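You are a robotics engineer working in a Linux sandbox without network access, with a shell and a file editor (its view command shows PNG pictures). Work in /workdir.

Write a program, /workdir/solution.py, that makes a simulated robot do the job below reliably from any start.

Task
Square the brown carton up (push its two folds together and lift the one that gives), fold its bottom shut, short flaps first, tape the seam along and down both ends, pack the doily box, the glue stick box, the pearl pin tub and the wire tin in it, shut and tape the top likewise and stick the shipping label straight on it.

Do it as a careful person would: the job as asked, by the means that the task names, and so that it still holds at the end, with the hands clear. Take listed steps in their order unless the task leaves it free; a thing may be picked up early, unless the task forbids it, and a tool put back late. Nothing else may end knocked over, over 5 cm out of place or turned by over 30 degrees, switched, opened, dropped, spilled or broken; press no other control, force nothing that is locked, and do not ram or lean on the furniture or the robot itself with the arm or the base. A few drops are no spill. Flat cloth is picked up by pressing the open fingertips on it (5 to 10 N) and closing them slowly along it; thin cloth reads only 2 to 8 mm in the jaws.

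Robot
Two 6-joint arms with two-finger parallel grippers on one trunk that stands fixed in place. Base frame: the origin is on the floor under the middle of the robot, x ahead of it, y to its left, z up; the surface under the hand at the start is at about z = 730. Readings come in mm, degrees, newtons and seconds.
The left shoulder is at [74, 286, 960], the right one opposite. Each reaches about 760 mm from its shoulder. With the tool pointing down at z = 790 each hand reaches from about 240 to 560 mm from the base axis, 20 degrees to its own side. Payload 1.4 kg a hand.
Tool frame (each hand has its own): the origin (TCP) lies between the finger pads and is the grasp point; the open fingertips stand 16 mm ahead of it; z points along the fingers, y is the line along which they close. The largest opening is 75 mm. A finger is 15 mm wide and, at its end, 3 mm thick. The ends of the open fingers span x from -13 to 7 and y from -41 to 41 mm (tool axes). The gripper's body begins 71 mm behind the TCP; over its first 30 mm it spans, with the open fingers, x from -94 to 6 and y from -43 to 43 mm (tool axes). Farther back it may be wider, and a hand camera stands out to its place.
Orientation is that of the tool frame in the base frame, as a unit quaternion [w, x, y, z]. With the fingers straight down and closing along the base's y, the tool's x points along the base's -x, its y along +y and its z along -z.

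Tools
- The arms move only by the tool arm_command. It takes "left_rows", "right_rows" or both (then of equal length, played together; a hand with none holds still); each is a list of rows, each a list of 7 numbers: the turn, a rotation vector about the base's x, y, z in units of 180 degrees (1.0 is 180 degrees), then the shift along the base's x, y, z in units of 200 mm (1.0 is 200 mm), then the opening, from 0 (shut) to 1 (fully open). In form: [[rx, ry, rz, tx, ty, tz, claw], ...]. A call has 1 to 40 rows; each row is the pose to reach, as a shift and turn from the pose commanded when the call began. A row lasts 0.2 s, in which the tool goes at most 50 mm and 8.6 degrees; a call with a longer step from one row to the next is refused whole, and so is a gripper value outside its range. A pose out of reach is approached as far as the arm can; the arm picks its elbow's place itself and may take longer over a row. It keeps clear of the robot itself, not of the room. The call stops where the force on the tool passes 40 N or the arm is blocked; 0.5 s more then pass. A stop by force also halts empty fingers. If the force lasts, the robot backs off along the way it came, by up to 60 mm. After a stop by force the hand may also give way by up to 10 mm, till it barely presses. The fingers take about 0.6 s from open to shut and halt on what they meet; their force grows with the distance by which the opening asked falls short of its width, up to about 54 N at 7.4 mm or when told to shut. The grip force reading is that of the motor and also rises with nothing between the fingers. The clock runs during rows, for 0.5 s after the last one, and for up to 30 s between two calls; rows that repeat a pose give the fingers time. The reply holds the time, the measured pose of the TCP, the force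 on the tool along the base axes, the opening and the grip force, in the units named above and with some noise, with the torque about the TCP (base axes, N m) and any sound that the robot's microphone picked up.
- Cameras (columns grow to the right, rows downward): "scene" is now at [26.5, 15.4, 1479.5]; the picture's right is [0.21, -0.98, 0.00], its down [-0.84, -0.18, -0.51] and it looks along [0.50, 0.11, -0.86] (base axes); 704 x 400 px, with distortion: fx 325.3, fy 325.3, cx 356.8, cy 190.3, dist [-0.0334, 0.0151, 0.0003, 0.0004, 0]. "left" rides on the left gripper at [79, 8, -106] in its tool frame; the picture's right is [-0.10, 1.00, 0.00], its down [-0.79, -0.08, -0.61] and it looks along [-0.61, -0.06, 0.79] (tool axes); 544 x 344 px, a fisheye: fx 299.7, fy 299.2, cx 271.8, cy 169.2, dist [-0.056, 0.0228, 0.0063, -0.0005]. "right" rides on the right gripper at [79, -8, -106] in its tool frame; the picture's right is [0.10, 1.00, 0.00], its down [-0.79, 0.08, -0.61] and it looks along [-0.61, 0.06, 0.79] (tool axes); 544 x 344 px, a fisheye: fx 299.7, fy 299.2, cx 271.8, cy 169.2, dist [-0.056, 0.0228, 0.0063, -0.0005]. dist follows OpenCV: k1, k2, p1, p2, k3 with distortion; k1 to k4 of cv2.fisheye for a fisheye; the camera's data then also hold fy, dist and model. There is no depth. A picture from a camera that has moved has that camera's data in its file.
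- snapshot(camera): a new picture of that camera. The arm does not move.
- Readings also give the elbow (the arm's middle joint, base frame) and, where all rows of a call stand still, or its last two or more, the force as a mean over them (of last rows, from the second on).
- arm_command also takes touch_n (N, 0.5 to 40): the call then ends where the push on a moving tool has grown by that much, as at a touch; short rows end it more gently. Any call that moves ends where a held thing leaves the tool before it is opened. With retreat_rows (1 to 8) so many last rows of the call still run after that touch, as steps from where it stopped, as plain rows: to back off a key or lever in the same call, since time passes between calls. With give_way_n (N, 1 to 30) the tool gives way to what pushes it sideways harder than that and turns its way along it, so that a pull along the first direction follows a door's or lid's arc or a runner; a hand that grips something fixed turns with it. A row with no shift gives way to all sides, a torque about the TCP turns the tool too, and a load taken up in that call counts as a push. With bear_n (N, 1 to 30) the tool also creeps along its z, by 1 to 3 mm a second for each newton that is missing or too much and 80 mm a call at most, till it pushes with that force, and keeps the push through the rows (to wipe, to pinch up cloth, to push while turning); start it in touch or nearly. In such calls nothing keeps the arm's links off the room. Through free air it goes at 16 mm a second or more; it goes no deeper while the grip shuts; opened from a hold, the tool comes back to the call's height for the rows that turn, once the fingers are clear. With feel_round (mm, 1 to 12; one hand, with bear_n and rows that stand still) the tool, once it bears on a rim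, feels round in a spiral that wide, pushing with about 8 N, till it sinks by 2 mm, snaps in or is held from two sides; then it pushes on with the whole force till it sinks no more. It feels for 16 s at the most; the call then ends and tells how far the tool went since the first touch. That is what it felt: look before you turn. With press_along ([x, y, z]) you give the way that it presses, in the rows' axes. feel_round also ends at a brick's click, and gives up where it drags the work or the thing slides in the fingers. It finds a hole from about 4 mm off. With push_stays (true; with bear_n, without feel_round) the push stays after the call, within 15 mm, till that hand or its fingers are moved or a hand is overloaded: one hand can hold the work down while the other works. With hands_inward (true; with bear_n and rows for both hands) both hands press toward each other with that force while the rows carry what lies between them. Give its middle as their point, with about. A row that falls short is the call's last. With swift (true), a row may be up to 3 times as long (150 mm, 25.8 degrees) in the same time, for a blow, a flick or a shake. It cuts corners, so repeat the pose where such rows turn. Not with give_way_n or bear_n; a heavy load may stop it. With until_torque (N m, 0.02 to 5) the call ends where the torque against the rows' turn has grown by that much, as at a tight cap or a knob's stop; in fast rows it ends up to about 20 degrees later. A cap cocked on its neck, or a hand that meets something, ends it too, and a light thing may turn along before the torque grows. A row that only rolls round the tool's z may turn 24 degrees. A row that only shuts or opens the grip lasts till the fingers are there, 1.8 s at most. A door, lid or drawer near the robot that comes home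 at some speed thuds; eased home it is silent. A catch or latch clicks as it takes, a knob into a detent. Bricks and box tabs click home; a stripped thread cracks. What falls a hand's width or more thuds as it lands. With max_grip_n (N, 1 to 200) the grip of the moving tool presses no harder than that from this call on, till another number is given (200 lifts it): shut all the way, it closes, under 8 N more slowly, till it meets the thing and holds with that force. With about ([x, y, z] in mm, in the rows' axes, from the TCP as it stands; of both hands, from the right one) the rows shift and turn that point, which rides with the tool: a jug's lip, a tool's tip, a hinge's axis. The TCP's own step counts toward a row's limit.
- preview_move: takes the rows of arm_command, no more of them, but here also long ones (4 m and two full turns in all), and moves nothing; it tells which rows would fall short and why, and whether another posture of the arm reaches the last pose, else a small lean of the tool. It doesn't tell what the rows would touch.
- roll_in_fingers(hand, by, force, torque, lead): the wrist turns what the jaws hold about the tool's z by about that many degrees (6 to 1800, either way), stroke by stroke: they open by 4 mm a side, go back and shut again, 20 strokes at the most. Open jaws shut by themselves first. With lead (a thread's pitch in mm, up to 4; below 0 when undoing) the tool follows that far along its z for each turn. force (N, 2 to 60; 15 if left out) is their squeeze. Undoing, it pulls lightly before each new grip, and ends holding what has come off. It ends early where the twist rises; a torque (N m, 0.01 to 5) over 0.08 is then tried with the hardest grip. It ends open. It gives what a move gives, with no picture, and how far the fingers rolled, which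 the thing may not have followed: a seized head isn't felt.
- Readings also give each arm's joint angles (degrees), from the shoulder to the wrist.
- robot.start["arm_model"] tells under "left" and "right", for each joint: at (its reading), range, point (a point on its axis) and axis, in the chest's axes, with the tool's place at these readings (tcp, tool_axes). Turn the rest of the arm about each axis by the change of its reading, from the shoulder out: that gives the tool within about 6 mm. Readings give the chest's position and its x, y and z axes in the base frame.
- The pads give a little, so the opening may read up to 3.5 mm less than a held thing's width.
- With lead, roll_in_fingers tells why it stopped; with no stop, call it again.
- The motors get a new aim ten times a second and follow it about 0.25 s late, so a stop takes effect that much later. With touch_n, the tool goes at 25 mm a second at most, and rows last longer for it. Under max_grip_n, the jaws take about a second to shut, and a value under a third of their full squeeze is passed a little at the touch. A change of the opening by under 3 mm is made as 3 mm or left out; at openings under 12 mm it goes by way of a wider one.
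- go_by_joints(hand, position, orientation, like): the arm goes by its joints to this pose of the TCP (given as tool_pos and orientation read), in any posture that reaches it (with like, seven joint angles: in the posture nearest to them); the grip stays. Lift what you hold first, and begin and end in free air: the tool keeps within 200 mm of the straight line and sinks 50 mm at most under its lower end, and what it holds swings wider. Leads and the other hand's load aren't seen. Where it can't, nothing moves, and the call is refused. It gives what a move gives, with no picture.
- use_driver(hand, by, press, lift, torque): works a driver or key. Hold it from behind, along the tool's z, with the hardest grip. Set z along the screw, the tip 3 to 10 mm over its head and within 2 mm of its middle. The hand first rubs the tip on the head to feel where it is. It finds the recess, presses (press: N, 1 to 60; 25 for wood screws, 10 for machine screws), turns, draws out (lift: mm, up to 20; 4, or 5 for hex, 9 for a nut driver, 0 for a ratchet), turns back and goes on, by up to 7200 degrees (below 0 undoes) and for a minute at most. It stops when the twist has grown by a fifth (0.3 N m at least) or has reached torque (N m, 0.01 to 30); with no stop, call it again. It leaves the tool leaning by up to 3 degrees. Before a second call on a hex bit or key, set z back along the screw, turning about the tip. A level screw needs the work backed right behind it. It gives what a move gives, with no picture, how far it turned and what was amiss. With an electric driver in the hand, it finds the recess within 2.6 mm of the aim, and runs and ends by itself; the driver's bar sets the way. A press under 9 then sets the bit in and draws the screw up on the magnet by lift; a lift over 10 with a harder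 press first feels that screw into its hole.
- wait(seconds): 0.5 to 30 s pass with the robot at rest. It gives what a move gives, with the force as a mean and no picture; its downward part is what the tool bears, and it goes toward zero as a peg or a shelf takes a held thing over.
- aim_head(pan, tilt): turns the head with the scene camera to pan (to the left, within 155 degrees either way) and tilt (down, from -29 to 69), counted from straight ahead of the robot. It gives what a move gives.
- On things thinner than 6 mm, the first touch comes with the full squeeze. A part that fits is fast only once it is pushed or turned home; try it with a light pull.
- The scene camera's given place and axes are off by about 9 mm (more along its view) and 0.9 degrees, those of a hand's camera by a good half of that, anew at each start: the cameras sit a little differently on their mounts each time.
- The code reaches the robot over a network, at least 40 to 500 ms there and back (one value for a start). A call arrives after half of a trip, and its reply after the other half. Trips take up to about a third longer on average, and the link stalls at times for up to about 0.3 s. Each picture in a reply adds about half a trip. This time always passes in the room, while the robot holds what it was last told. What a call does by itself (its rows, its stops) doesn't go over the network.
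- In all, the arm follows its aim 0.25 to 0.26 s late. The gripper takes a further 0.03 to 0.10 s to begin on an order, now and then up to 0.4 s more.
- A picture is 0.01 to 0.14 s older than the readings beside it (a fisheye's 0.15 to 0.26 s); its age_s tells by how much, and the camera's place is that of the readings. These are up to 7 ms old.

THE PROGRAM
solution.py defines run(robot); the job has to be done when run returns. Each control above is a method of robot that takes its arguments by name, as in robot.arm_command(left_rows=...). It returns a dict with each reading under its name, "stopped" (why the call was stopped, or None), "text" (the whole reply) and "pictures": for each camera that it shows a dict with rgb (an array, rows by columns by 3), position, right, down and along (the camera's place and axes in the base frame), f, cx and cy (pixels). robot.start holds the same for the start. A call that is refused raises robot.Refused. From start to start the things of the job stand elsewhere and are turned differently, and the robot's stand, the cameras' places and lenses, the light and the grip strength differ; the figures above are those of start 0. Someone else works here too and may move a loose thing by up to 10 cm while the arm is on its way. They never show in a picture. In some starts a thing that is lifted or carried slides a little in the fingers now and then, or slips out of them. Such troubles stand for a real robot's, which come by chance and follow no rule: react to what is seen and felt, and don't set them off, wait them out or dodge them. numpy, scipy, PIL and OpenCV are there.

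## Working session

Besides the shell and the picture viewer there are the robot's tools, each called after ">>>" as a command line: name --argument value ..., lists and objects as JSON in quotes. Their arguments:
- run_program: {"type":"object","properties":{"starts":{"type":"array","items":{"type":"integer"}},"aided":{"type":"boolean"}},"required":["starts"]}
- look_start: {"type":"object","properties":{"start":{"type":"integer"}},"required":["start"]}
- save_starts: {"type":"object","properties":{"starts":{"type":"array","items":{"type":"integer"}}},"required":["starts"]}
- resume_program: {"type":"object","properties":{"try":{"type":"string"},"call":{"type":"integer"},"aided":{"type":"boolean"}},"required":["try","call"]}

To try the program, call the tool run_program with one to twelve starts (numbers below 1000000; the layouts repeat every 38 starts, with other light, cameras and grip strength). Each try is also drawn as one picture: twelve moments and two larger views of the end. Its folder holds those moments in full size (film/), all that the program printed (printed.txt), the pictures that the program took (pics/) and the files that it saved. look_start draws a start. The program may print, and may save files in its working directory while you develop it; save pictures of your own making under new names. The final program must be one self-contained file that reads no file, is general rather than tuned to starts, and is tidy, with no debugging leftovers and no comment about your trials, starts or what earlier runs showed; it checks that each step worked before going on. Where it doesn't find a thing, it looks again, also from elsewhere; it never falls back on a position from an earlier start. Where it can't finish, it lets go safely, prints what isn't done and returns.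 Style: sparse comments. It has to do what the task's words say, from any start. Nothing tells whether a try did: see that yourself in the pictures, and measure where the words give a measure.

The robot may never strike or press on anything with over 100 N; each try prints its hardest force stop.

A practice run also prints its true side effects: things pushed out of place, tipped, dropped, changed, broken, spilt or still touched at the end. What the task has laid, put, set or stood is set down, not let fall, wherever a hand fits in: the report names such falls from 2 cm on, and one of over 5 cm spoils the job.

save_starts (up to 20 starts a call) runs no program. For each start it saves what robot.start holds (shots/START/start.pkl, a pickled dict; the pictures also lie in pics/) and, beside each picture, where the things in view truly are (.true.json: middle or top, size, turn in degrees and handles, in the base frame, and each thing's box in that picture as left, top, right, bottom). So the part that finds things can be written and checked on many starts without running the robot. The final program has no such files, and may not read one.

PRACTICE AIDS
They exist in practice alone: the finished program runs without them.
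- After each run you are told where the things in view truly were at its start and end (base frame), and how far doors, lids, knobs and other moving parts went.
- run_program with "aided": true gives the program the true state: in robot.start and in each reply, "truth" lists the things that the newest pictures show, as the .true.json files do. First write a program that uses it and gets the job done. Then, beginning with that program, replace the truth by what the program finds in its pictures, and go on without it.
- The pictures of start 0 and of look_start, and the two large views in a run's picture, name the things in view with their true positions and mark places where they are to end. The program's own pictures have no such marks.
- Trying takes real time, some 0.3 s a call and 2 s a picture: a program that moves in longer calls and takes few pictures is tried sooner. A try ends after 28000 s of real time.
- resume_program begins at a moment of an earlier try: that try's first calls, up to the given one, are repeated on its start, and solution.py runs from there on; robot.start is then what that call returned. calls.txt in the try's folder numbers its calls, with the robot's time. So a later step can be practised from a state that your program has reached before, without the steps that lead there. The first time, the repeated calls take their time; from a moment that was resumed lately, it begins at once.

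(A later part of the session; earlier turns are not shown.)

```bash
cd /workdir/dev; cat main.py dbg.py see.py
```

```text
from pack import *


class Job(Folder, Taper, Packer, Labeller):
    def __init__(self, rig):
        super().__init__(rig, Eyes(rig))
        self.carton = None  # its place and skew when last seen
        self.gun_home = self.gun_park = None

    def attempt(self, step, *args, times=4):
        """Runs a step again, from a fresh look, as often as it is upset."""
        for _ in range(times):
            try:
                return step(*args)
            except Upset as upset:
                reason = str(upset)
                self.withdraw()
        raise Stuck(reason)

    def withdraw(self):
        """Puts down what is held, frees the fingers and brings both hands home."""
        rig = self.rig
        for _ in range(3):
            try:
                if self.held and rig.opening(HAND_FOR[self.held[0]]) > 20:
                    h, (c, way) = HAND_FOR[self.held[0]], self.eyes.places[self.held[0]]
                    p, R = self.holding(c, way)
                    rig.follow({h: [rig.eased(h, p + Z * max(25, rig.aim[h][0][2] - p[2]), R), (p + Z * 25, R)]})
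                    self.set_down(c, way, 25)
                self.held = None
                if self.hold and rig.opening('right') > 10:
                    rig.rise('right', 80)
                    self.park_gun()
                self.hold, rig.kin['right'].load = None, (0.0, 0 * Z)
                rig.follow({h: [(*rig.pose(h), min(75, rig.opening(h) + 12))] * 2 for h in HANDS}, max_grip_n=200)
                rig.follow({h: [(rig.aim[h][0] + Z * 30 - rig.aim[h][1][:, 2] * 25, rig.aim[h][1])] if rig.aim[h][0][2] < 990
                            else [rig.aim[h]] for h in HANDS}, step=12)
                return self.home()
            except Upset:
                continue

    def see(self, shape, expected, loose=()):
        """Fits a shape of the carton to a new picture; returns the fit, or None where it doesn't agree."""
        eyes = self.eyes
        view = eyes.look()
        found = eyes.carton(shape, [expected], loose, view)
        if found[4] < 0.6:
            c, yaw, skew = expected
            middle = corners(shape(*expected, *[loose][:len(loose) > 0])).mean(0)
            blobs = [at for at, _ in view.blobs('card', middle[2] - TABLE, 1500) if eyes.on_table(at)]
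            guesses = [(c + (at - middle) * [1, 1, 0], yaw + more, skew) for at in blobs for more in (-30, 0, 30)]
            found = eyes.carton(shape, [expected, *guesses], loose, view)
        if found[4] < 0.45:
            return None
        self.carton = found[:3]
        return found

    def standing(self, level, flaps, goal=None):
        """Where the upright carton is; it is brought to the goal first if it stands far from that."""
        for _ in range(3):
            found = self.see(lambda c, yaw, skew, flaps: upright(c, yaw, skew, level, flaps), self.carton, flaps)
            if not found:
                raise Stuck("the carton doesn't stand as it should")
            c, yaw, skew = self.carton
            self.eyes.places[CARTON] = c, yaw
            if goal is None or (apart((c, yaw), (goal, YAW)) < vec(28, 9)).all():
                return found
            up = Z * (level - 40)
            self.carry(c + up, yaw, goal + up, check=lambda: self.eyes.expect(lambda *at: upright(*at, level, flaps), c, yaw, skew))
            self.carton = goal, YAW, skew
            self.home()
        raise Upset("the carton can't be brought to its place")

    def make_way(self, zone, later):
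        """Moves the items that lie in the zone to places outside it and outside those that are needed later."""
        view = self.eyes.look()
        for name in SIZE:
            self.eyes.note(view, name)
        for name in sorted(SIZE, key=lambda name: abs(self.eyes.places[name][0][1]), reverse=True):
            if gaps(footprint(prisms(name, *self.eyes.places[name])), zone).min() < 10:
                self.relocate(name, np.vstack([zone, later]))

    def get_ready(self):
        eyes = self.eyes
        self.home()
        eyes.survey([FLAT])
        eyes.calibrate()
        eyes.survey([FLAT, GUN, LABEL, *SIZE])
        self.gun_home = eyes.places[GUN]
        self.carton = *eyes.places[FLAT], 2.0

    def squaring_place(self):
        """Near the usual one, with room for the hands beside what must stay where it is."""
        fixed = footprint(self.eyes.blocks(FLAT, *SIZE))
        spots = [(SQUARING[0] + vec(x, y, 0), SQUARING[1] + more) for x in (0, -12, 12) for y in range(0, 121, 10) for more in (0, -6, 6)]
        return max(spots, key=lambda at: 4 * min(gaps(fixed, squaring_zone(*at, 58)).min(), 14) - np.dot(apart(at, SQUARING), (0.3, 1)))

    def square(self):
        eyes = self.eyes
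        for _ in range(5):
            if not self.see(lying, self.carton):
                raise Stuck("the carton doesn't lie as it should")
            c, yaw, skew = self.carton
            eyes.places[FLAT] = c, yaw
            if skew > 55:
                return
            goal = self.squaring_place()
            if (apart((c, yaw), goal) < vec(16, 6)).all():
                self.square_up(c, yaw)
                self.carton = c, yaw, 80.0
            else:
                way = [prisms(FLAT, c + (goal[0] - c) * t, yaw + (goal[1] - yaw) * t) for t in (0.25, 0.5, 0.75)]
                self.make_way(np.vstack([*way, squaring_zone(*goal, 35), prisms(CARTON, BENCH, YAW)]), turning_zone(35))
                self.slide_flat(c, yaw, *goal)
                self.carton = *goal, 2.0
            self.home()
        raise Stuck("the carton can't be squared up")

    def stand(self):
        self.eyes.places.pop(FLAT, None)
        if self.see(lying, self.carton):
            self.stand_up(*self.carton)
            self.home()
        self.carton = BENCH, YAW, 85.0
        self.standing(TALL, OPEN)

    def shut_flaps(self, level, goal):
        self.shut(*self.standing(level, OPEN, goal)[:3], level)
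        self.home()
        self.carton = *self.carton[:2], 90.0
        self.standing(level, SPRUNG)

    def turn_gun(self):
        """The gun is used with the hand the other way round, which the wrist only reaches once it is turned."""
        self.eyes.survey([GUN])
        self.gun_park = self.parking()
        self.make_way(np.vstack([prisms(GUN, *self.gun_park), turning_zone(35)]), prisms(GUN, *self.eyes.places[GUN]))
        self.take_gun(FRONT_GRIP)
        self.lay_gun(self.gun_park)
        self.home()

    def park_gun(self):
        p, R = gun_grip(self.gun_park, self.hold)
        self.rig.move('right', *self.rig.eased('right', p + Z * 200, R, 6), carrying=True)
        self.lay_gun(self.gun_park)

    def tape_seam(self, level, goal):
        c, yaw = self.standing(level, SPRUNG, goal)[:2]
        self.eyes.find(GUN)
        self.take_gun(BACK_GRIP)
        self.tape(c, yaw, level)
        self.home('left')
        self.park_gun()
        self.home()
        self.taped(*self.standing(level, SHUT)[:2], level)

    def turn_over(self):
        eyes = self.eyes
        c, yaw, skew = self.standing(TALL, SHUT, BENCH)[:3]
        self.tip(c, yaw, HALFWAY, TALL + BOARD / 2 - AXLE, WIDTH / 2 + BOARD,
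                 lambda: eyes.expect(lambda *at: upright(*at, TALL, SHUT), c, yaw, skew))
        self.home()
        offset = AXLE - (HEIGHT + BOARD) / 2
        if not self.see(tipped, (HALFWAY + heading(YAW + 90) * offset, YAW, 90.0)):
            raise Stuck("the carton doesn't lie on its side")
        c, yaw, skew = self.carton
        self.tip(c - heading(yaw + 90) * offset, yaw, PACKING, WIDTH / 2 + BOARD, AXLE, lambda: eyes.expect(tipped, c, yaw, skew))
        self.home()
        self.carton = PACKING, YAW, 90.0
        self.standing(LOW, OPEN)

    def pack(self, name):
        eyes = self.eyes
        c, yaw, skew = self.standing(LOW, OPEN, PACKING)[:3]
        for _ in range(3):
            eyes.survey([name])
            if ways := self.grasps(name, *eyes.places[name], UPRIGHT):
                break
            self.relocate(name, prisms(CARTON, c, yaw))
        else:
            raise Stuck(f"the {name} can't be taken from above")
        self.take(name, *ways[0])
        self.stow(c, yaw, lambda: eyes.expect(lambda *at: upright(*at, LOW, OPEN), c, yaw, skew))
        packed = self.packed(name, c, yaw)
        self.home()
        if not packed:
            raise Upset(f"the {name} isn't in the carton")
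        del eyes.places[name]

    def return_gun(self):
        self.eyes.find(GUN)
        self.take_gun(FRONT_GRIP)
        self.lay_gun(self.gun_home)
        self.home()
        if (apart(self.eyes.find(GUN), self.gun_home) > vec(25, 12)).any():
            raise Upset("the tape gun isn't back at its place")

    def label(self):
        c, yaw = self.standing(LOW, SHUT, FINISH)[:2]
        self.eyes.find(LABEL)
        self.lay_label(c, yaw, self.take_label())
        self.home()
        self.label_seen(*self.standing(LOW, SHUT)[:2])

    def steps(self):
        return [('finding the things', self.get_ready),
                ('squaring the carton up', self.square),
                ('standing the carton up', self.stand),
                ('folding the bottom shut', self.shut_flaps, TALL, BENCH),
                ('getting the tape gun ready', self.turn_gun),
                ('taping the bottom', self.tape_seam, TALL, BENCH),
                ('turning the carton over', self.turn_over),
                *((f'packing the {name}', self.pack, name) for name in BED),
                ('folding the top shut', self.shut_flaps, LOW, FINISH),
                ('taping the top', self.tape_seam, LOW, FINISH),
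                ('putting the tape gun back', self.return_gun),
                ('sticking the label on', self.label)]


def run(robot):
    job = Job(Rig(robot))
    steps = job.steps()
    for k, (_, *step) in enumerate(steps):
        try:
            job.attempt(*step)
        except (Stuck, robot.Refused) as reason:
            job.withdraw()
            print(f'Stopped: {reason}. Not done:', ', '.join(step[0] for step in steps[k:]))
            return
    print('The carton is packed, taped and labelled.')
from main import *
import pickle, os, json, glob, sys, time, traceback, inspect
np.set_printoptions(precision=1, suppress=True, linewidth=200)
TRUTH_NAME={DOILIES:DOILIES,GLUE:GLUE,TUB:TUB,TIN:TIN,GUN:'teal tape gun',LABEL:LABEL,FLAT:'brown carton'}
class Halt(Exception): pass
LOG=[]
def log(*a,show=False):
    line=' '.join(str(x) for x in a); LOG.append(line)
    if show: print(line)
def where():
    f=[x for x in inspect.stack(0) if x.filename.endswith(('job.py','tape.py','pack.py','main.py','eyes.py'))]
    return '<'.join(f'{x.function}:{x.lineno}' for x in f[:2])
class Spy:
    """Wraps the robot: logs each call, keeps truth."""
    def __init__(s, robot):
        s.r=robot; s.start=robot.start; s.Refused=robot.Refused; s.n=0; s.truth={}; s.fresh=set(); s.time=0; s.peak=0
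        s._t(robot.start)
    def _t(s,r):
        if r.get('pictures'): s.fresh={t['name'] for t in r.get('truth',[]) or []}
        for t in r.get('truth',[]) or []: s.truth[t['name']]=t
    def __getattr__(s,name):
        f=getattr(s.r,name)
        def g(**k):
            r=f(**k); s.n+=1; s._t(r); s.time=r.get('time',s.time)
            if r.get('heard'): log(f'  #{s.n} HEARD',r['heard'],where(),show=not set(map(str,np.ravel(r['heard'])))<={'rip','snap'} and 'thud' in str(r['heard']))
            if name not in('snapshot','preview_move','aim_head'):
                hs=[h for h in HANDS if h+'_rows' in k or k.get('hand')==h]
                o={a:b for a,b in k.items() if not a.endswith('_rows') and a not in ('like','position','orientation','hand')}
                line=f'  #{s.n} {where()} {o if o else ""} '
                for h in hs or HANDS:
                    line+=f"{h[0].upper()} {np.array(r[h+'_tool_pos'])} F{np.array(r[h+'_ft_force'])} o{r[h+'_opening']} "
                known=('left_','right_','chest','head','time','text','truth','pictures','stopped','heard')
                ex={a:b for a,b in r.items() if not a.startswith(known) and 'joints allow' not in a}
                bad=any('out of reach' in a or 'leant' in a for a in r) or bool(r['stopped'] and 'as much as was asked' not in r['stopped'])
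                log(line, (r['stopped'] or '').replace('; the commanded pose now lies on the row\'s line, as far along as the tool got',' [line]').replace('the force on the tool changed by as much as was asked','touch'), ex or '',show=bad)
            return r
        return g
def load_cam(path):
    d=json.load(open(path+'.json')); d['rgb']=cv2.imread(path+'.png')[...,::-1]
    return Camera(d,os.path.basename(path).split('_')[1])
def rectify(cam,z,x0,x1,y0,y1,s=2.0,grid=50):
    xs=np.arange(x1,x0,-1/s); ys=np.arange(y1,y0,-1/s)
    P=np.stack([*np.meshgrid(xs,ys,indexing='ij'),np.full((len(xs),len(ys)),z)],-1)
    px=cam.project(P).astype(np.float32)
    im=cv2.remap(np.ascontiguousarray(cam.rgb[...,::-1]),px[...,0],px[...,1],cv2.INTER_CUBIC)
    if grid:
        ov=im.copy()
        for x in np.arange(math.ceil(x0/grid)*grid,x1,grid):
            r=int((x1-x)*s); cv2.line(ov,(0,r),(im.shape[1],r),(255,255,255),1); cv2.putText(im,str(int(x)),(0,r-2),0,0.4,(0,0,255),1); cv2.putText(ov,str(int(x)),(0,r-2),0,0.4,(0,0,255),1)
        for y in np.arange(math.ceil(y0/grid)*grid,y1,grid):
            c=int((y1-y)*s); cv2.line(ov,(c,0),(c,im.shape[0]),(255,255,255),1); cv2.putText(im,str(int(y)),(c+1,10),0,0.4,(0,0,255),1); cv2.putText(ov,str(int(y)),(c+1,10),0,0.4,(0,0,255),1)
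        im=cv2.addWeighted(im,0.6,ov,0.4,0)
    return im
def tile(ims,c):
    H=max(i.shape[0] for i in ims); W=max(i.shape[1] for i in ims); rows=(len(ims)+c-1)//c
    m=np.zeros((rows*H,c*W,3),np.uint8)
    for k,i in enumerate(ims): m[k//c*H:k//c*H+i.shape[0],k%c*W:k%c*W+i.shape[1]]=i
    return m
def carton_state(T):
    o=[]; c=T.get('brown carton')
    if c: o.append(f"c{[round(x) for x in c['centre']]} y{c['yaw']:.0f} t{c['tilt']}")
    for n,t in sorted(T.items()):
        if 'now' in t and abs(t['now'])>1.5 and 'back wall' not in n and 'right wall' not in n: o.append(''.join(w[0] for w in n.split()[2:])+f"={t['now']:.0f}")
    return ' '.join(o)
def true_carton(T):
    """place as the shapes count it"""
    t=T['brown carton']; skew=T.get('brown carton left wall',{}).get('now',2.0); c=vec(*t['centre'][:2],730); z=t['centre'][2]; yaw=t['yaw']
    if z<745 and t['tilt'] is not None and 'brown carton left top flap' in T and 'brown carton right top flap' in T and skew<20:
        yaw=bearing(np.subtract(T['brown carton right top flap']['centre'],T['brown carton left top flap']['centre']))
    if z<745 or z>865: return c,yaw,skew
    if z<800: return c-heading(yaw+180-skew)*71.75,yaw,180-skew
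    return c+heading(yaw+skew)*71.75,yaw,skew
def offline_kin(s=2):
    st=pickle.load(open(f'/workdir/shots/{s}/start.pkl','rb'))
    return {h:Kinematics(st['arm_model'][h],np.array(st['chest position'])) for h in HANDS}
def hand_points(jaws=75):
    g=jaws/2; P=[]
    for s in(-1,1):
        for x,z,t in((7,16,3),(-8,16,3),(-29,-5,10),(-50,-27,16),(-72,-36,19),(-94,-45,23),(-94,-60,23),(7,-60,23),(7,-48,23),(7,-16,13)):
            P+=[(x,s*g,z),(x,s*(g+t),z)]
        P+=[(x,s*43,z) for x in(-94,-44,6) for z in(-60,-82)]
        P+=[(95,s*20,-119),(79,s*20,-103),(79,s*20,-135),(40,0,-117)]
    P+=[(-44+30*math.cos(a),30*math.sin(a),z) for a in np.arange(0,6.2,.785) for z in(-120,-165,-210)]
    return np.array(P,float)
def plate_clear(p,R,jaws=75):
    P=p+hand_points(jaws)@R.T
    return np.maximum(P[:,0]-160,P[:,2]-862).min()
def arm_spheres(kin,p,R,jaws):
    q,P=kin.solve(p,R)
    if q is None: return None
    _,_,ax,_=kin.forward(q); s,el,j4,w=P; d=unit(w-j4); n=ax[1]; a5=np.cross(d,n)
    L=lambda a,b,k: [a+(b-a)*t for t in np.linspace(0,1,k)]
    o=[(c,33.3) for c in L(w+a5*68+d*5.6,w+d*5.6,3)]+[(c,36) for c in L(j4,el,14)]+[(c,40) for c in L(el,s,10)]+[(el+unit(np.cross(j4-el,n))*25,85)]+[(j4+n*s*12+a5*3.6,43.3) for s in(-1,1)]
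    o+=[(c,24) for c in L(w,p+R@vec(-44,0,-100),4)]+[(p+R@vec(a,s*40,-69),5) for a in np.linspace(-87,-3,4) for s in(-1,0,1)]
    o+=[(c,6) for s in(-1,1) for c in L(p+R@vec(0,s*(jaws/2+2),8),p+R@vec(-15,s*(jaws/2+12),-45),3)+[p+R@vec(-50,s*(jaws/2+12),-40),p+R@vec(-84,s*(jaws/2+12),-50)]]
    o+=[(p+R@vec(79,0,-119),16),(p+R@vec(40,0,-117),10),(p+R@vec(-88,0,-100),10)]
    return np.array([a for a,b in o]),np.array([b for a,b in o])
GUN_SPHERES=np.array([(x,-17,0,17) for x in range(-145,-20,20)]+[(36.5+36*math.cos(a),10+36*math.sin(a),z,17) for a in np.arange(0,6.2,.785) for z in(-12,12)]+[(140.5,-49.5,z,13) for z in(-16,16)]+[(105,-30,z,13) for z in(-16,16)])
def arm_gap(K,left,right,hold=None):
    A=arm_spheres(K['left'],*left);B=arm_spheres(K['right'],*right)
    if A is None or B is None: return -99
    if hold is not None:
        B=np.vstack([B[0],right[0]+(GUN_SPHERES[:,:3]-hold[0])@hold[1]@right[1].T]),np.r_[B[1],GUN_SPHERES[:,3]]
    return (np.linalg.norm(A[0][:,None]-B[0],axis=2)-A[1][:,None]-B[1]).min()

VIEWS={}
def watch(spy):
    """Logs what the eyes find beside the truth."""
    def wrap_(cls,name,after):
        f=getattr(cls,name); f=getattr(f,'plain',f)
        def g(s,*a,**k):
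            t=time.process_time()
            try: r=f(s,*a,**k)
            except (Upset,Stuck) as e:
                after(s,a,e,time.process_time()-t); raise
            after(s,a,r,time.process_time()-t); return r
        g.plain=f; setattr(cls,name,g)
    def err(name,at):
        t=spy.truth.get(TRUTH_NAME.get(name))
        if not t: return ''
        c,yaw=(true_carton(spy.truth)[:2] if name==FLAT else (vec(*t['centre']),t['yaw']))
        return f"err {(at[0]-c)[:2]} {0 if name in ROUND else wrap(at[1]-yaw,180):.1f}"+('' if t['name'] in spy.fresh else ' (old)')+(f" TILT {t['tilt']}" if name!=FLAT and (t['tilt'] or 0)>8 and name!=GUN else '')
    TRACE[:]=[lambda *a: log('  ~',*a)]
    play=getattr(Rig.play,'plain',Rig.play)
    def checked(s,tracks,*a,**k):
        at={h:(*s.aim[h],s.jaws[h]) for h in HANDS}; m=99; gap=pl=999; n=len(next(iter(tracks.values())))
        for i in sorted({*range(0,n,2),n-1}):
            for h,t in tracks.items(): at[h]=t[i]; m=min(m,s.kin[h].margin(*t[i][:2])); pl=min(pl,plate_clear(*t[i]))
            if np.linalg.norm(at['left'][0]-at['right'][0])<450: gap=min(gap,arm_gap(s.kin,at['left'],at['right'],spy.job.hold))
        if m<3 or gap<8 or pl<8: log(f'  ? #{spy.n+1} {where()} margin {m:.0f} gap {gap:.0f} plate {pl:.0f}')
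        return play(s,tracks,*a,**k)
    checked.plain=play; Rig.play=checked
    def snap(s,a,cam,dt): VIEWS[spy.n]=dict(name=cam.name,p=cam.p,R=cam.R,truth={k:v for k,v in spy.truth.items() if k in spy.fresh},where=where(),hands={h:(*s.pose(h),s.opening(h)) for h in HANDS})
    wrap_(Rig,'snap',snap)
    wrap_(View,'locate',lambda s,a,r,dt: log(f'@{spy.n} locate {a[0]} worth {r[0]:.2f} {r[1]}',err(a[0],place(r[1])),f'{dt:.1f}s'))
    wrap_(Eyes,'confirm',lambda s,a,r,dt: log(f'@{spy.n} confirm {a[1]}',r if isinstance(r,Exception) else '',err(a[1],s.places[a[1]])))
    def carton_(s,a,r,dt):
        o=''
        if 'brown carton' in spy.truth:
            c,yaw,sk=true_carton(spy.truth); o=f'err {(r[0]-c)[:2]} {wrap(r[1]-yaw,180):.1f} {r[2]-sk:.1f} | '+carton_state(spy.truth)
        log(f'@{spy.n} carton {r[0][:2]} {r[1]:.1f} skew {r[2]:.1f} {r[3]} agree {r[4]:.2f}',o,f'{dt:.1f}s')
    wrap_(Eyes,'carton',carton_)
    wrap_(Eyes,'expect',lambda s,a,r,dt: log(f'@{spy.n} expect',r if isinstance(r,Exception) else r-vec(*a[1][:2],a[2]),carton_state(spy.truth)))
    wrap_(Eyes,'solve',lambda s,a,r,dt: log(f'@{spy.n} solve',r if isinstance(r,Exception) else f'{r[1]:.2f} {r[0]}',f'{dt:.1f}s'))
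    for cls,name in ((Taper,'taped'),(Packer,'packed'),(Labeller,'label_seen'),(Taper,'parking'),(Packer,'spot'),(Job,'squaring_place')):
        if hasattr(cls,name): wrap_(cls,name,lambda s,a,r,dt,name=name: log(f'@{spy.n} {name}',np.round(r,2).tolist() if name in('taped','label_seen') and not isinstance(r,Exception) else r,f'{dt:.1f}s',show=name in('taped','label_seen')))
    for cls in (Upset,Stuck):
        def init(s,*a,cls=cls): Exception.__init__(s,*a); log(f'!! #{spy.n} {cls.__name__}',*[str(x)[:110] for x in a],where(),show=True)
        cls.__init__=init
def state_line(spy):
    T=spy.truth; o=carton_state(T)
    if 'brown carton' in T:
        c,yaw,_=true_carton(T); u,v=axes(yaw)
        for n in (*SIZE,LABEL):
            t=T.get(n)
            if t and np.linalg.norm(t['centre'][:2]-c[:2])<110: d=t['centre']-c; o+=f" | {n.split()[0]} {d@u:.0f},{d@v:.0f},{d[2]:.0f} y{wrap(t['yaw']-yaw,180):.0f} t{t['tilt']}"
    return o
def save(job,spy,name):
    rig=job.rig; keep=rig.robot,rig.state; rig.robot=None; rig.state={k:v for k,v in rig.state.items() if k!='pictures'}
    pickle.dump(dict(job=job,n=spy.n,truth=spy.truth),open(f'ck_{name}.pkl','wb')); rig.robot,rig.state=keep
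def begin(robot,ck=None):
    spy=Spy(robot); watch(spy)
    if not ck: spy.job=Job(Rig(spy)); return spy,spy.job
    run,name=ck.split('/')
    d=pickle.load(open(run_dir(run)+f'/ck_{name}.pkl','rb'))
    job=spy.job=d['job']; job.rig.robot=spy
    if 'left_tool_pos' in robot.start: job.rig.state=robot.start
    spy.n=d['n']; spy.truth={**d['truth'],**spy.truth}
    return spy,job
def finish():
    open('log.txt','w').write('\n'.join(LOG)+'\n'); pickle.dump(VIEWS,open('views.pkl','wb')); LOG.clear(); VIEWS.clear()
def debug_run(robot,ck=None,last=99,brief=False):
    spy,job=begin(robot,ck); first=int(ck.split('/')[1]) if ck else 0
    try:
        for k,(name,*step) in enumerate(job.steps()):
            if k<first: continue
            save(job,spy,k)
            log(f'== {k} {name} call {spy.n} t{spy.time:.0f} |',state_line(spy),show=not brief)
            if k>last: break
            job.attempt(*step)
        else: log('== done call',spy.n,f't{spy.time:.0f}',state_line(spy),show=True)
    except Stuck: log('STUCK in',k,name,state_line(spy),show=True)
    except Exception: log(traceback.format_exc()[-1500:],show=True)
    finally: finish()
def run_dir(run): return sorted(glob.glob(f'/workdir/runs/{run}_*' if '_' not in run else f'/workdir/runs/{run.replace("_","_start")}'))[-1]
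def old_cam(run,n):
    d=run_dir(run); V=pickle.load(open(d+'/views.pkl','rb')); rec=V[n]
    files=sorted((f for f in glob.glob(f"{d}/pics/*.png") if not os.path.basename(f).startswith('000')),key=lambda f:int(os.path.basename(f).split('_')[0]))
    cam=load_cam(files[len(files)-len(V)+list(V).index(n)][:-4]); cam.p,cam.R=rec['p'],rec['R']; assert cam.name==rec['name']
    return cam,rec
def old_job(run,k=None):
    d=run_dir(run)
    return pickle.load(open(sorted(glob.glob(d+'/ck_*.pkl'),key=os.path.getmtime)[-1] if k is None else f'{d}/ck_{k}.pkl','rb'))['job']
def old_view(run,n):
    """The View of call n of a run, with its calibrated pose and record."""
    cam,rec=old_cam(run,n); tints=old_job(run).eyes.tints
    return View(cam,tints[cam.name] if cam.name in tints else table_tint([cam])),rec

class DryRobot:
    """Follows each command perfectly."""
    Refused=Halt
class DryRig(Rig):
    def __init__(s,start=2,verbose=1):
        s.kin=offline_kin(start); s.aim=dict(HOME); s.jaws={h:75. for h in HANDS}; s.verbose=verbose; s.worst=[99,999,999]; s.state={}; s.robot=None; s.heard=[]; s.job=None
    def pose(s,h): return s.aim[h]
    def force(s,h): return Z*0
    def opening(s,h): return s.jaws[h]
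    def wait(s,t): pass
    def play(s,tracks,**o):
        m={h:99 for h in tracks}; gap=999; pl=999
        for i in range(len(next(iter(tracks.values())))):
            for h,t in tracks.items():
                s.aim[h],s.jaws[h]=t[i][:2],t[i][2]; m[h]=min(m[h],s.kin[h].margin(*t[i][:2])); pl=min(pl,plate_clear(*t[i]))
            gap=min(gap,arm_gap(s.kin,*[(*s.aim[h],s.jaws[h]) for h in HANDS],s.job.hold))
        s.worst=[min(s.worst[0],*m.values()),min(s.worst[1],gap),min(s.worst[2],pl)]
        if s.verbose and (s.verbose>1 or min(m.values())<8 or gap<25 or pl<15):
            print('  ',where(),{h[0]:round(v) for h,v in m.items()},'gap',round(gap),'plate',round(pl))
class DryEyes(Eyes):
    def expect(s,*a,**k): pass
    def confirm(s,h,name,trust=0): return s.places[name]
def dry(start=2,verbose=1,press=False):
    rig=DryRig(start,verbose); job=Job(rig); job.eyes=DryEyes(rig); rig.job=job; job.bear=lambda h,f: 0.0
    if not press: job.press=lambda h,p,R,*a: (p,R)
    return job
"""see.py cols scale RUN:n[:x0,y0,x1,y1] ... ; n = call number, or fK for film picture K"""
from dbg import *
ims=[]; c=int(sys.argv[1]); s=float(sys.argv[2])
for spec in sys.argv[3:]:
    run,ns,*box=spec.split(':')
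    for n in ns.split(','):
        im=cv2.imread(sorted(glob.glob(run_dir(run)+'/film/*.png'))[int(n[1:])]) if n[0]=='f' else old_cam(run,int(n))[0].rgb[...,::-1]
        if im.shape[1]==544: im=im[::-1,::-1]
        elif box: x0,y0,x1,y1=map(int,box[0].split(',')); im=im[y0:y1,x0:x1]
        k=s if im.shape[1]!=544 else min(s,1.0)
        im=cv2.resize(np.ascontiguousarray(im),None,fx=k,fy=k,interpolation=cv2.INTER_CUBIC)
        cv2.putText(im,f'{run}:{n}',(3,14),0,0.5,(0,0,255),1); ims.append(im)
m=tile(ims,c); cv2.imwrite('/workdir/tmp/a.png',m); print(m.shape)
```

```bash
cd /workdir; cat solution.py; echo; sed -n '/== 6/,$p' runs/083_start2/log.txt | cut -c1-260; cat tmp/t_flip.py; cat tmp/t_dry_tape.py
```

```text
import sys; sys.path.insert(0,'/workdir/dev')
from dbg import *
def run(robot):
    r=robot.snapshot(camera='scene'); print({k:v for k,v in r.items() if 'elbow' in k or 'tool_pos' in k or 'joint' in k})
    robot.aim_head(pan=20,tilt=50); robot.snapshot(camera='scene'); robot.snapshot(camera='right'); robot.snapshot(camera='left')

== 6 turning the carton over call 205 t360 | c[355, -88, 846] y-44 t90 bbf=90 btf=-2 fbf=90 lbf=90 lw=87 rbf=92
@206 carton [409.9 -44.9] -44.1 skew 85.6 [90.  90.  90.  89.8] agree 0.79 err [ 2.7 -6.1] -0.1 -1.7 | c[355, -88, 846] y-44 t90 bbf=90 btf=-2 fbf=90 lbf=90 lw=87 rbf=92 0.1s
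  #207 go:266<carry:271  L [ 309.2   59.7 1009.3] F[-1.   1.3 -0.4] o0.0 R [ 489.4 -150.1 1006.1] F[-0.1  0.   1.9] o0.0   
@208 expect [ 2.1  0.9 -0.8] c[355, -88, 846] y-44 t90 bbf=90 btf=-2 fbf=90 lbf=90 lw=87 rbf=92
  #209 go:266<carry:273  L [314.5  54.7 842.1] F[-0.5  0.   0.8] o0.0 R [ 482.8 -145.5  836.6] F[-0.9  0.9  2.4] o0.0   
  #210 go:266<carry:274  L [329.6  38.2 844.1] F[-3.5  1.8 -0.6] o0.0 R [ 467.2 -129.9  835.5] F[ 3.7 -5.7  2.2] o0.0   
  #211 go:266<carry:275  L [347.9  43.7 847.1] F[-8.1  5.7  1. ] o0.0 R [ 495.1 -112.4  854.6] F[ 2.  -6.3 -0.8] o0.0   
  #212 go:266<carry:277  L [346.7  41.7 809.1] F[-3.2  1.5  1.6] o0.0 R [ 497.  -114.9  810.2] F[-2.2 -3.   1. ] o0.0   
  #213 go:266<carry:278  L [330.3  57.7 810.9] F[ 1.5 -0.1 -1.5] o0.0 R [ 514.8 -131.4  815.3] F[-5.2 -0.6  0.1] o0.0   
  #214 go:266<carry:279  L [330.3  63.9 978.8] F[ 2.3 -1.1 -0.4] o0.0 R [ 517.4 -137.   985.9] F[4.2 0.6 0.8] o0.0   
  #215 home:77<turn_over:162  L [272.9 401.5 999.2] F[ 1.5 -0.5  1.1] o0.0 R [ 277.1 -440.5  994.6] F[ 1.4 -1.7  1. ] o0.0   
@216 carton [458.6 -14.4] -40.0 skew 86.8 [] agree 0.56 err [32.9 20.8] 1.0 -0.4 | c[376, -87, 846] y-41 t90 bbf=90 btf=-2 fbf=90 lbf=90 lw=87 rbf=92 0.1s
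@216 carton [458.7 -14.2] -40.0 skew 86.8 [] agree 0.56 err [33.1 21. ] 1.0 -0.4 | c[376, -87, 846] y-41 t90 bbf=90 btf=-2 fbf=90 lbf=90 lw=87 rbf=92 0.2s
  #217 go:266<carry:271  L [344.7  76.1 979.1] F[-0.4  1.7 -1.8] o0.0 R [ 540.8 -120.6  977.5] F[-1.4  0.8  0.2] o0.0   
@218 expect [ 1.5  4.3 -0.8] c[376, -87, 846] y-41 t90 bbf=90 btf=-2 fbf=90 lbf=90 lw=87 rbf=92
  #219 go:266<carry:273  L [349.1  69.  811.1] F[-0.4 -0.1  1.4] o0.0 R [ 535.4 -116.4  804.5] F[-2.4 -0.5  2.6] o0.0   
  #220 go:266<carry:274  L [366.2  54.  813. ] F[-7.8  4.2  3.9] o0.0 R [ 514.6 -102.7  804.5] F[ 8.  -4.3 -1.4] o0.0   
  #221 go:266<carry:275  L [282.2  87.4 826.3] F[-2.3  5.  -3.3] o0.0 R [431.6 -65.6 837.3] F[ 8.  -6.   5.6] o0.0   
  #222 go:266<carry:277  L [279.6  85.7 795.8] F[-3.5  2.8  3.1] o0.0 R [430.6 -69.5 796.5] F[ 3.2 -2.4  0.7] o0.0   
  #223 go:266<carry:278  L [264.3 101.9 796.7] F[-0.6 -0.2  0.9] o0.0 R [448.6 -87.7 800.7] F[-2.1 -0.9 -0.2] o0.0   
  #224 go:266<carry:279  L [261.9 105.5 964.3] F[ 0.8 -0.6 -0.6] o0.0 R [453.1 -91.3 970.3] F[-2.7 -0.5 -1.6] o0.0   
  #225 home:77<turn_over:168  L [ 272.9  402.4 1002.3] F[0.6 0.6 1.8] o0.0 R [ 275.2 -439.7  995.2] F[-1.4  0.8 -1.5] o0.0   
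@226 carton [380.9  23.2] -44.8 skew 92.1 [ 1.2  3.8 -0.2  4.2] agree 0.87 err [ 6.1 -4.7] 0.2 -0.7 | c[423, 81, 777] y-45 t90 bbf=90 fbf=90 lbf=90 lw=87 rbf=90 0.2s
== 7 packing the glue stick box call 226 t409 | c[423, 81, 777] y-45 t90 bbf=90 fbf=90 lbf=90 lw=87 rbf=90
@227 carton [381.1  23.2] -45.0 skew 92.1 [0.  3.8 0.  5. ] agree 0.87 err [ 6.3 -4.6] 0.0 -0.7 | c[423, 81, 777] y-45 t90 bbf=90 fbf=90 lbf=90 lw=87 rbf=90 0.2s
  #228 go:266<carry:271  L [281.9 128.6 959.1] F[0.1 0.3 0.1] o0.0 R [472.9 -76.8 967.1] F[-1.2  0.   0. ] o0.0   
@229 expect [-3.  -0.6 -0.2] c[423, 81, 777] y-45 t90 bbf=90 fbf=90 lbf=90 lw=87 rbf=90
  #230 go:266<carry:273  L [285.3 124.  792. ] F[0.1 0.5 2.1] o0.0 R [467.6 -66.4 801. ] F[ 0.  -1.9  5.7] o0.0   
  #231 go:266<carry:274  L [303.1 109.1 793.5] F[-5.9  6.6 -2.3] o0.0 R [448.4 -51.9 796.6] F[ 5.4 -7.5  0.5] o0.0   
  #232 go:266<carry:275  L [278.9  87.5 792.9] F[-3.2  5.7  0.3] o0.0 R [423.3 -76.5 795.3] F[ 6.4 -3.9 -1.8] o0.0   
  #233 go:266<carry:278  L [259.3 103.  788.3] F[ 1.7 -0.6  2.1] o0.0 R [440.3 -93.  795. ] F[-1.2 -0.7  0.9] o0.0   
  #234 go:266<carry:279  L [258.9 104.8 958.1] F[-0.9 -0.5 -0.7] o0.0 R [447.8 -99.3 965. ] F[-0.1 -0.8 -1.6] o0.0   
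  #235 home:77<standing:71  L [ 273.1  402.8 1002.1] F[-2.  -0.6 -1.4] o0.0 R [ 274.9 -439.3  992.7] F[ 1.6 -0.6  0.7] o0.0   
@236 carton [359.6  -2.5] -44.6 skew 92.2 [ 3.2  8.2  0.  17.8] agree 0.86 err [ 6.9 -3.5] -0.6 -0.6 | c[400, 55, 777] y-44 t90 bbf=90 fbf=90 lbf=90 lw=87 rbf=90 0.1s
@237 locate glue stick box worth 0.92 [350.1 242.3 143.4] err [ 4.1 -4.7] -0.6 0.0s
  #238 take:41<pack:182  L [356.4 241.7 804.3] F[0.  0.1 0.4] o75.0   
  #239 view:35<confirm:102 {'seconds': 0.5} L [356.2 241.7 804.4] F[-0.3 -0.5  1.2] o75.0 R [ 274.5 -440.1  992.7] F[-0.3 -0.6  0.4] o0.0   
@240 confirm glue stick box  err [ 4.8 -3.8] -0.5
  #241 take:46<pack:182 {'touch_n': 12} L [357.6 240.2 761.9] F[-0.1  0.1  0.5] o61.9   
  #242 take:49<pack:182 {'max_grip_n': 18} L [358.  240.8 760.6] F[0.8 0.2 0.5] o39.3   
  #243 take:55<pack:182  L [358.1 239.9 786.3] F[-0.2 -0.4 -1.5] o39.3   
  #244 stow:146<pack:183  L [359.   12.2 954.6] F[-2.1  2.9 -1.1] o39.3   
@245 expect [-1.1 -1.1  0.7] c[400, 55, 777] y-44 t90 bbf=90 fbf=90 lbf=90 lw=87 rbf=90
  #246 stow:148<pack:183  L [375.9  29.5 823.4] F[ 2.  -1.7 -0.3] o39.3   
  #247 stow:150<pack:183 {'touch_n': 8} L [382.5  36.7 775.7] F[-0.2 -1.2  3. ] o39.3   
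  #248 stow:154<pack:183 {'max_grip_n': 200} L [383.1  37.3 774.6] F[-1.2  0.5  0.5] o48.3   
  #249 stow:156<pack:183  L [360.7  14.3 951.4] F[-0.6 -0.4 -0.8] o48.3   
  #250 packed:161<pack:184  L [395.1 -20.5 946.2] F[-2.3  2.4  0.1] o75.0   
  #251 view:35<packed:162 {'seconds': 0.5} L [394.9 -20.3 944.4] F[ 1.6 -1.9  0.2] o75.0 R [ 274.4 -440.   992.7] F[-0.2 -0.2  0.2] o0.0   
@252 packed False 0.0s
  #253 home:77<pack:185  L [269.2 404.3 999.3] F[-1.7 -1.1 -1.2] o75.0   
!! #253 Upset the glue stick box isn't in the carton pack:187<attempt:14
  #254 withdraw:35<attempt:17 {'max_grip_n': 200} L [ 266.8  404.5 1000.9] F[ 0.8 -1.5 -0.5] o75.0 R [ 275.4 -439.6  986.1] F[-0.1 -0.8  0.7] o12.0   
  #255 withdraw:36<attempt:17  L [ 266.8  404.5 1001. ] F[-0.8  0.8 -1.5] o75.0 R [ 275.4 -439.6  986.1] F[-0.1  0.3 -0.1] o12.0   
  #256 home:77<withdraw:38  R [ 277.2 -441.   992.7] F[-0.2  0.7 -1.6] o12.0   
@257 carton [359.5  -2.6] -44.6 skew 92.3 [4. 4. 0. 9.] agree 0.87 err [ 6.8 -3.6] -0.6 -0.5 | c[400, 55, 777] y-44 t90 bbf=90 fbf=90 lbf=90 lw=87 rbf=90 0.2s
@258 locate glue stick box worth 0.93 [375.9  37.5 135.5] err [ 9.9 -5.5] -0.5 0.0s
@259 locate glue stick box worth 0.93 [375.9  37.5 135.5] err [ 9.9 -5.5] -0.5 0.1s
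!! #259 Stuck the glue stick box can't be reached relocate:121<pack:179
STUCK in 7 packing the glue stick box c[400, 55, 777] y-44 t90 bbf=90 fbf=90 lbf=90 lw=87 rbf=90 | glue -20,39,18 y0 t0
import sys; sys.path.insert(0,'/workdir/dev')
from dbg import *
v=heading(YAW+90)
for sw in ((82,6),(76,6),(70,6),(64,6),(70,0),(70,-10)):
  SWING[:]=sw; o=''
  for bench,half in ((vec(405,-58,730),vec(420,-45,730)),(vec(405,-58,730),vec(432,-40,730))):
   for q in (1,2):
    W=[]
    for d,dy in (((0,0,0),0),((12,12,0),6),((-12,12,0),-6),((12,-12,0),-6),((-12,-12,0),6),((-12,-12,0),-6),((12,12,0),-6)):
        job=dry(verbose=0,press=True)
        if q==1: job.tip(bench+d-v*32,YAW+dy,half,105,105.5,lambda:0)
        else: job.tip(half+d-v*18,YAW+dy,PACKING,73.5,76,lambda:0)
        W.append(job.rig.worst)
    o+=f' q{q} {np.round(W[0])[[0,2]]} {np.round(np.min(W,0))[[0,2]]} |'
  print(sw,o)
import sys; sys.path.insert(0,'/workdir/dev')
from dbg import *
for c,level in ((BENCH,TALL),(FINISH,LOW)):
  for d,dy in (((0,0,0),0),)+((((20,20,0),8),((-20,20,0),-8),((20,-20,0),-8),((-20,-20,0),8)) if len(sys.argv)>1 else ()):
    job=dry(verbose=1 if len(sys.argv)==1 else 0); job.hold=BACK_GRIP; job.rig.aim['right']=gun_grip((vec(515,-420,830),60),BACK_GRIP)
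    job.tape(c+d,YAW+dy,level); print(level,d,dy,np.round(job.rig.worst))
```

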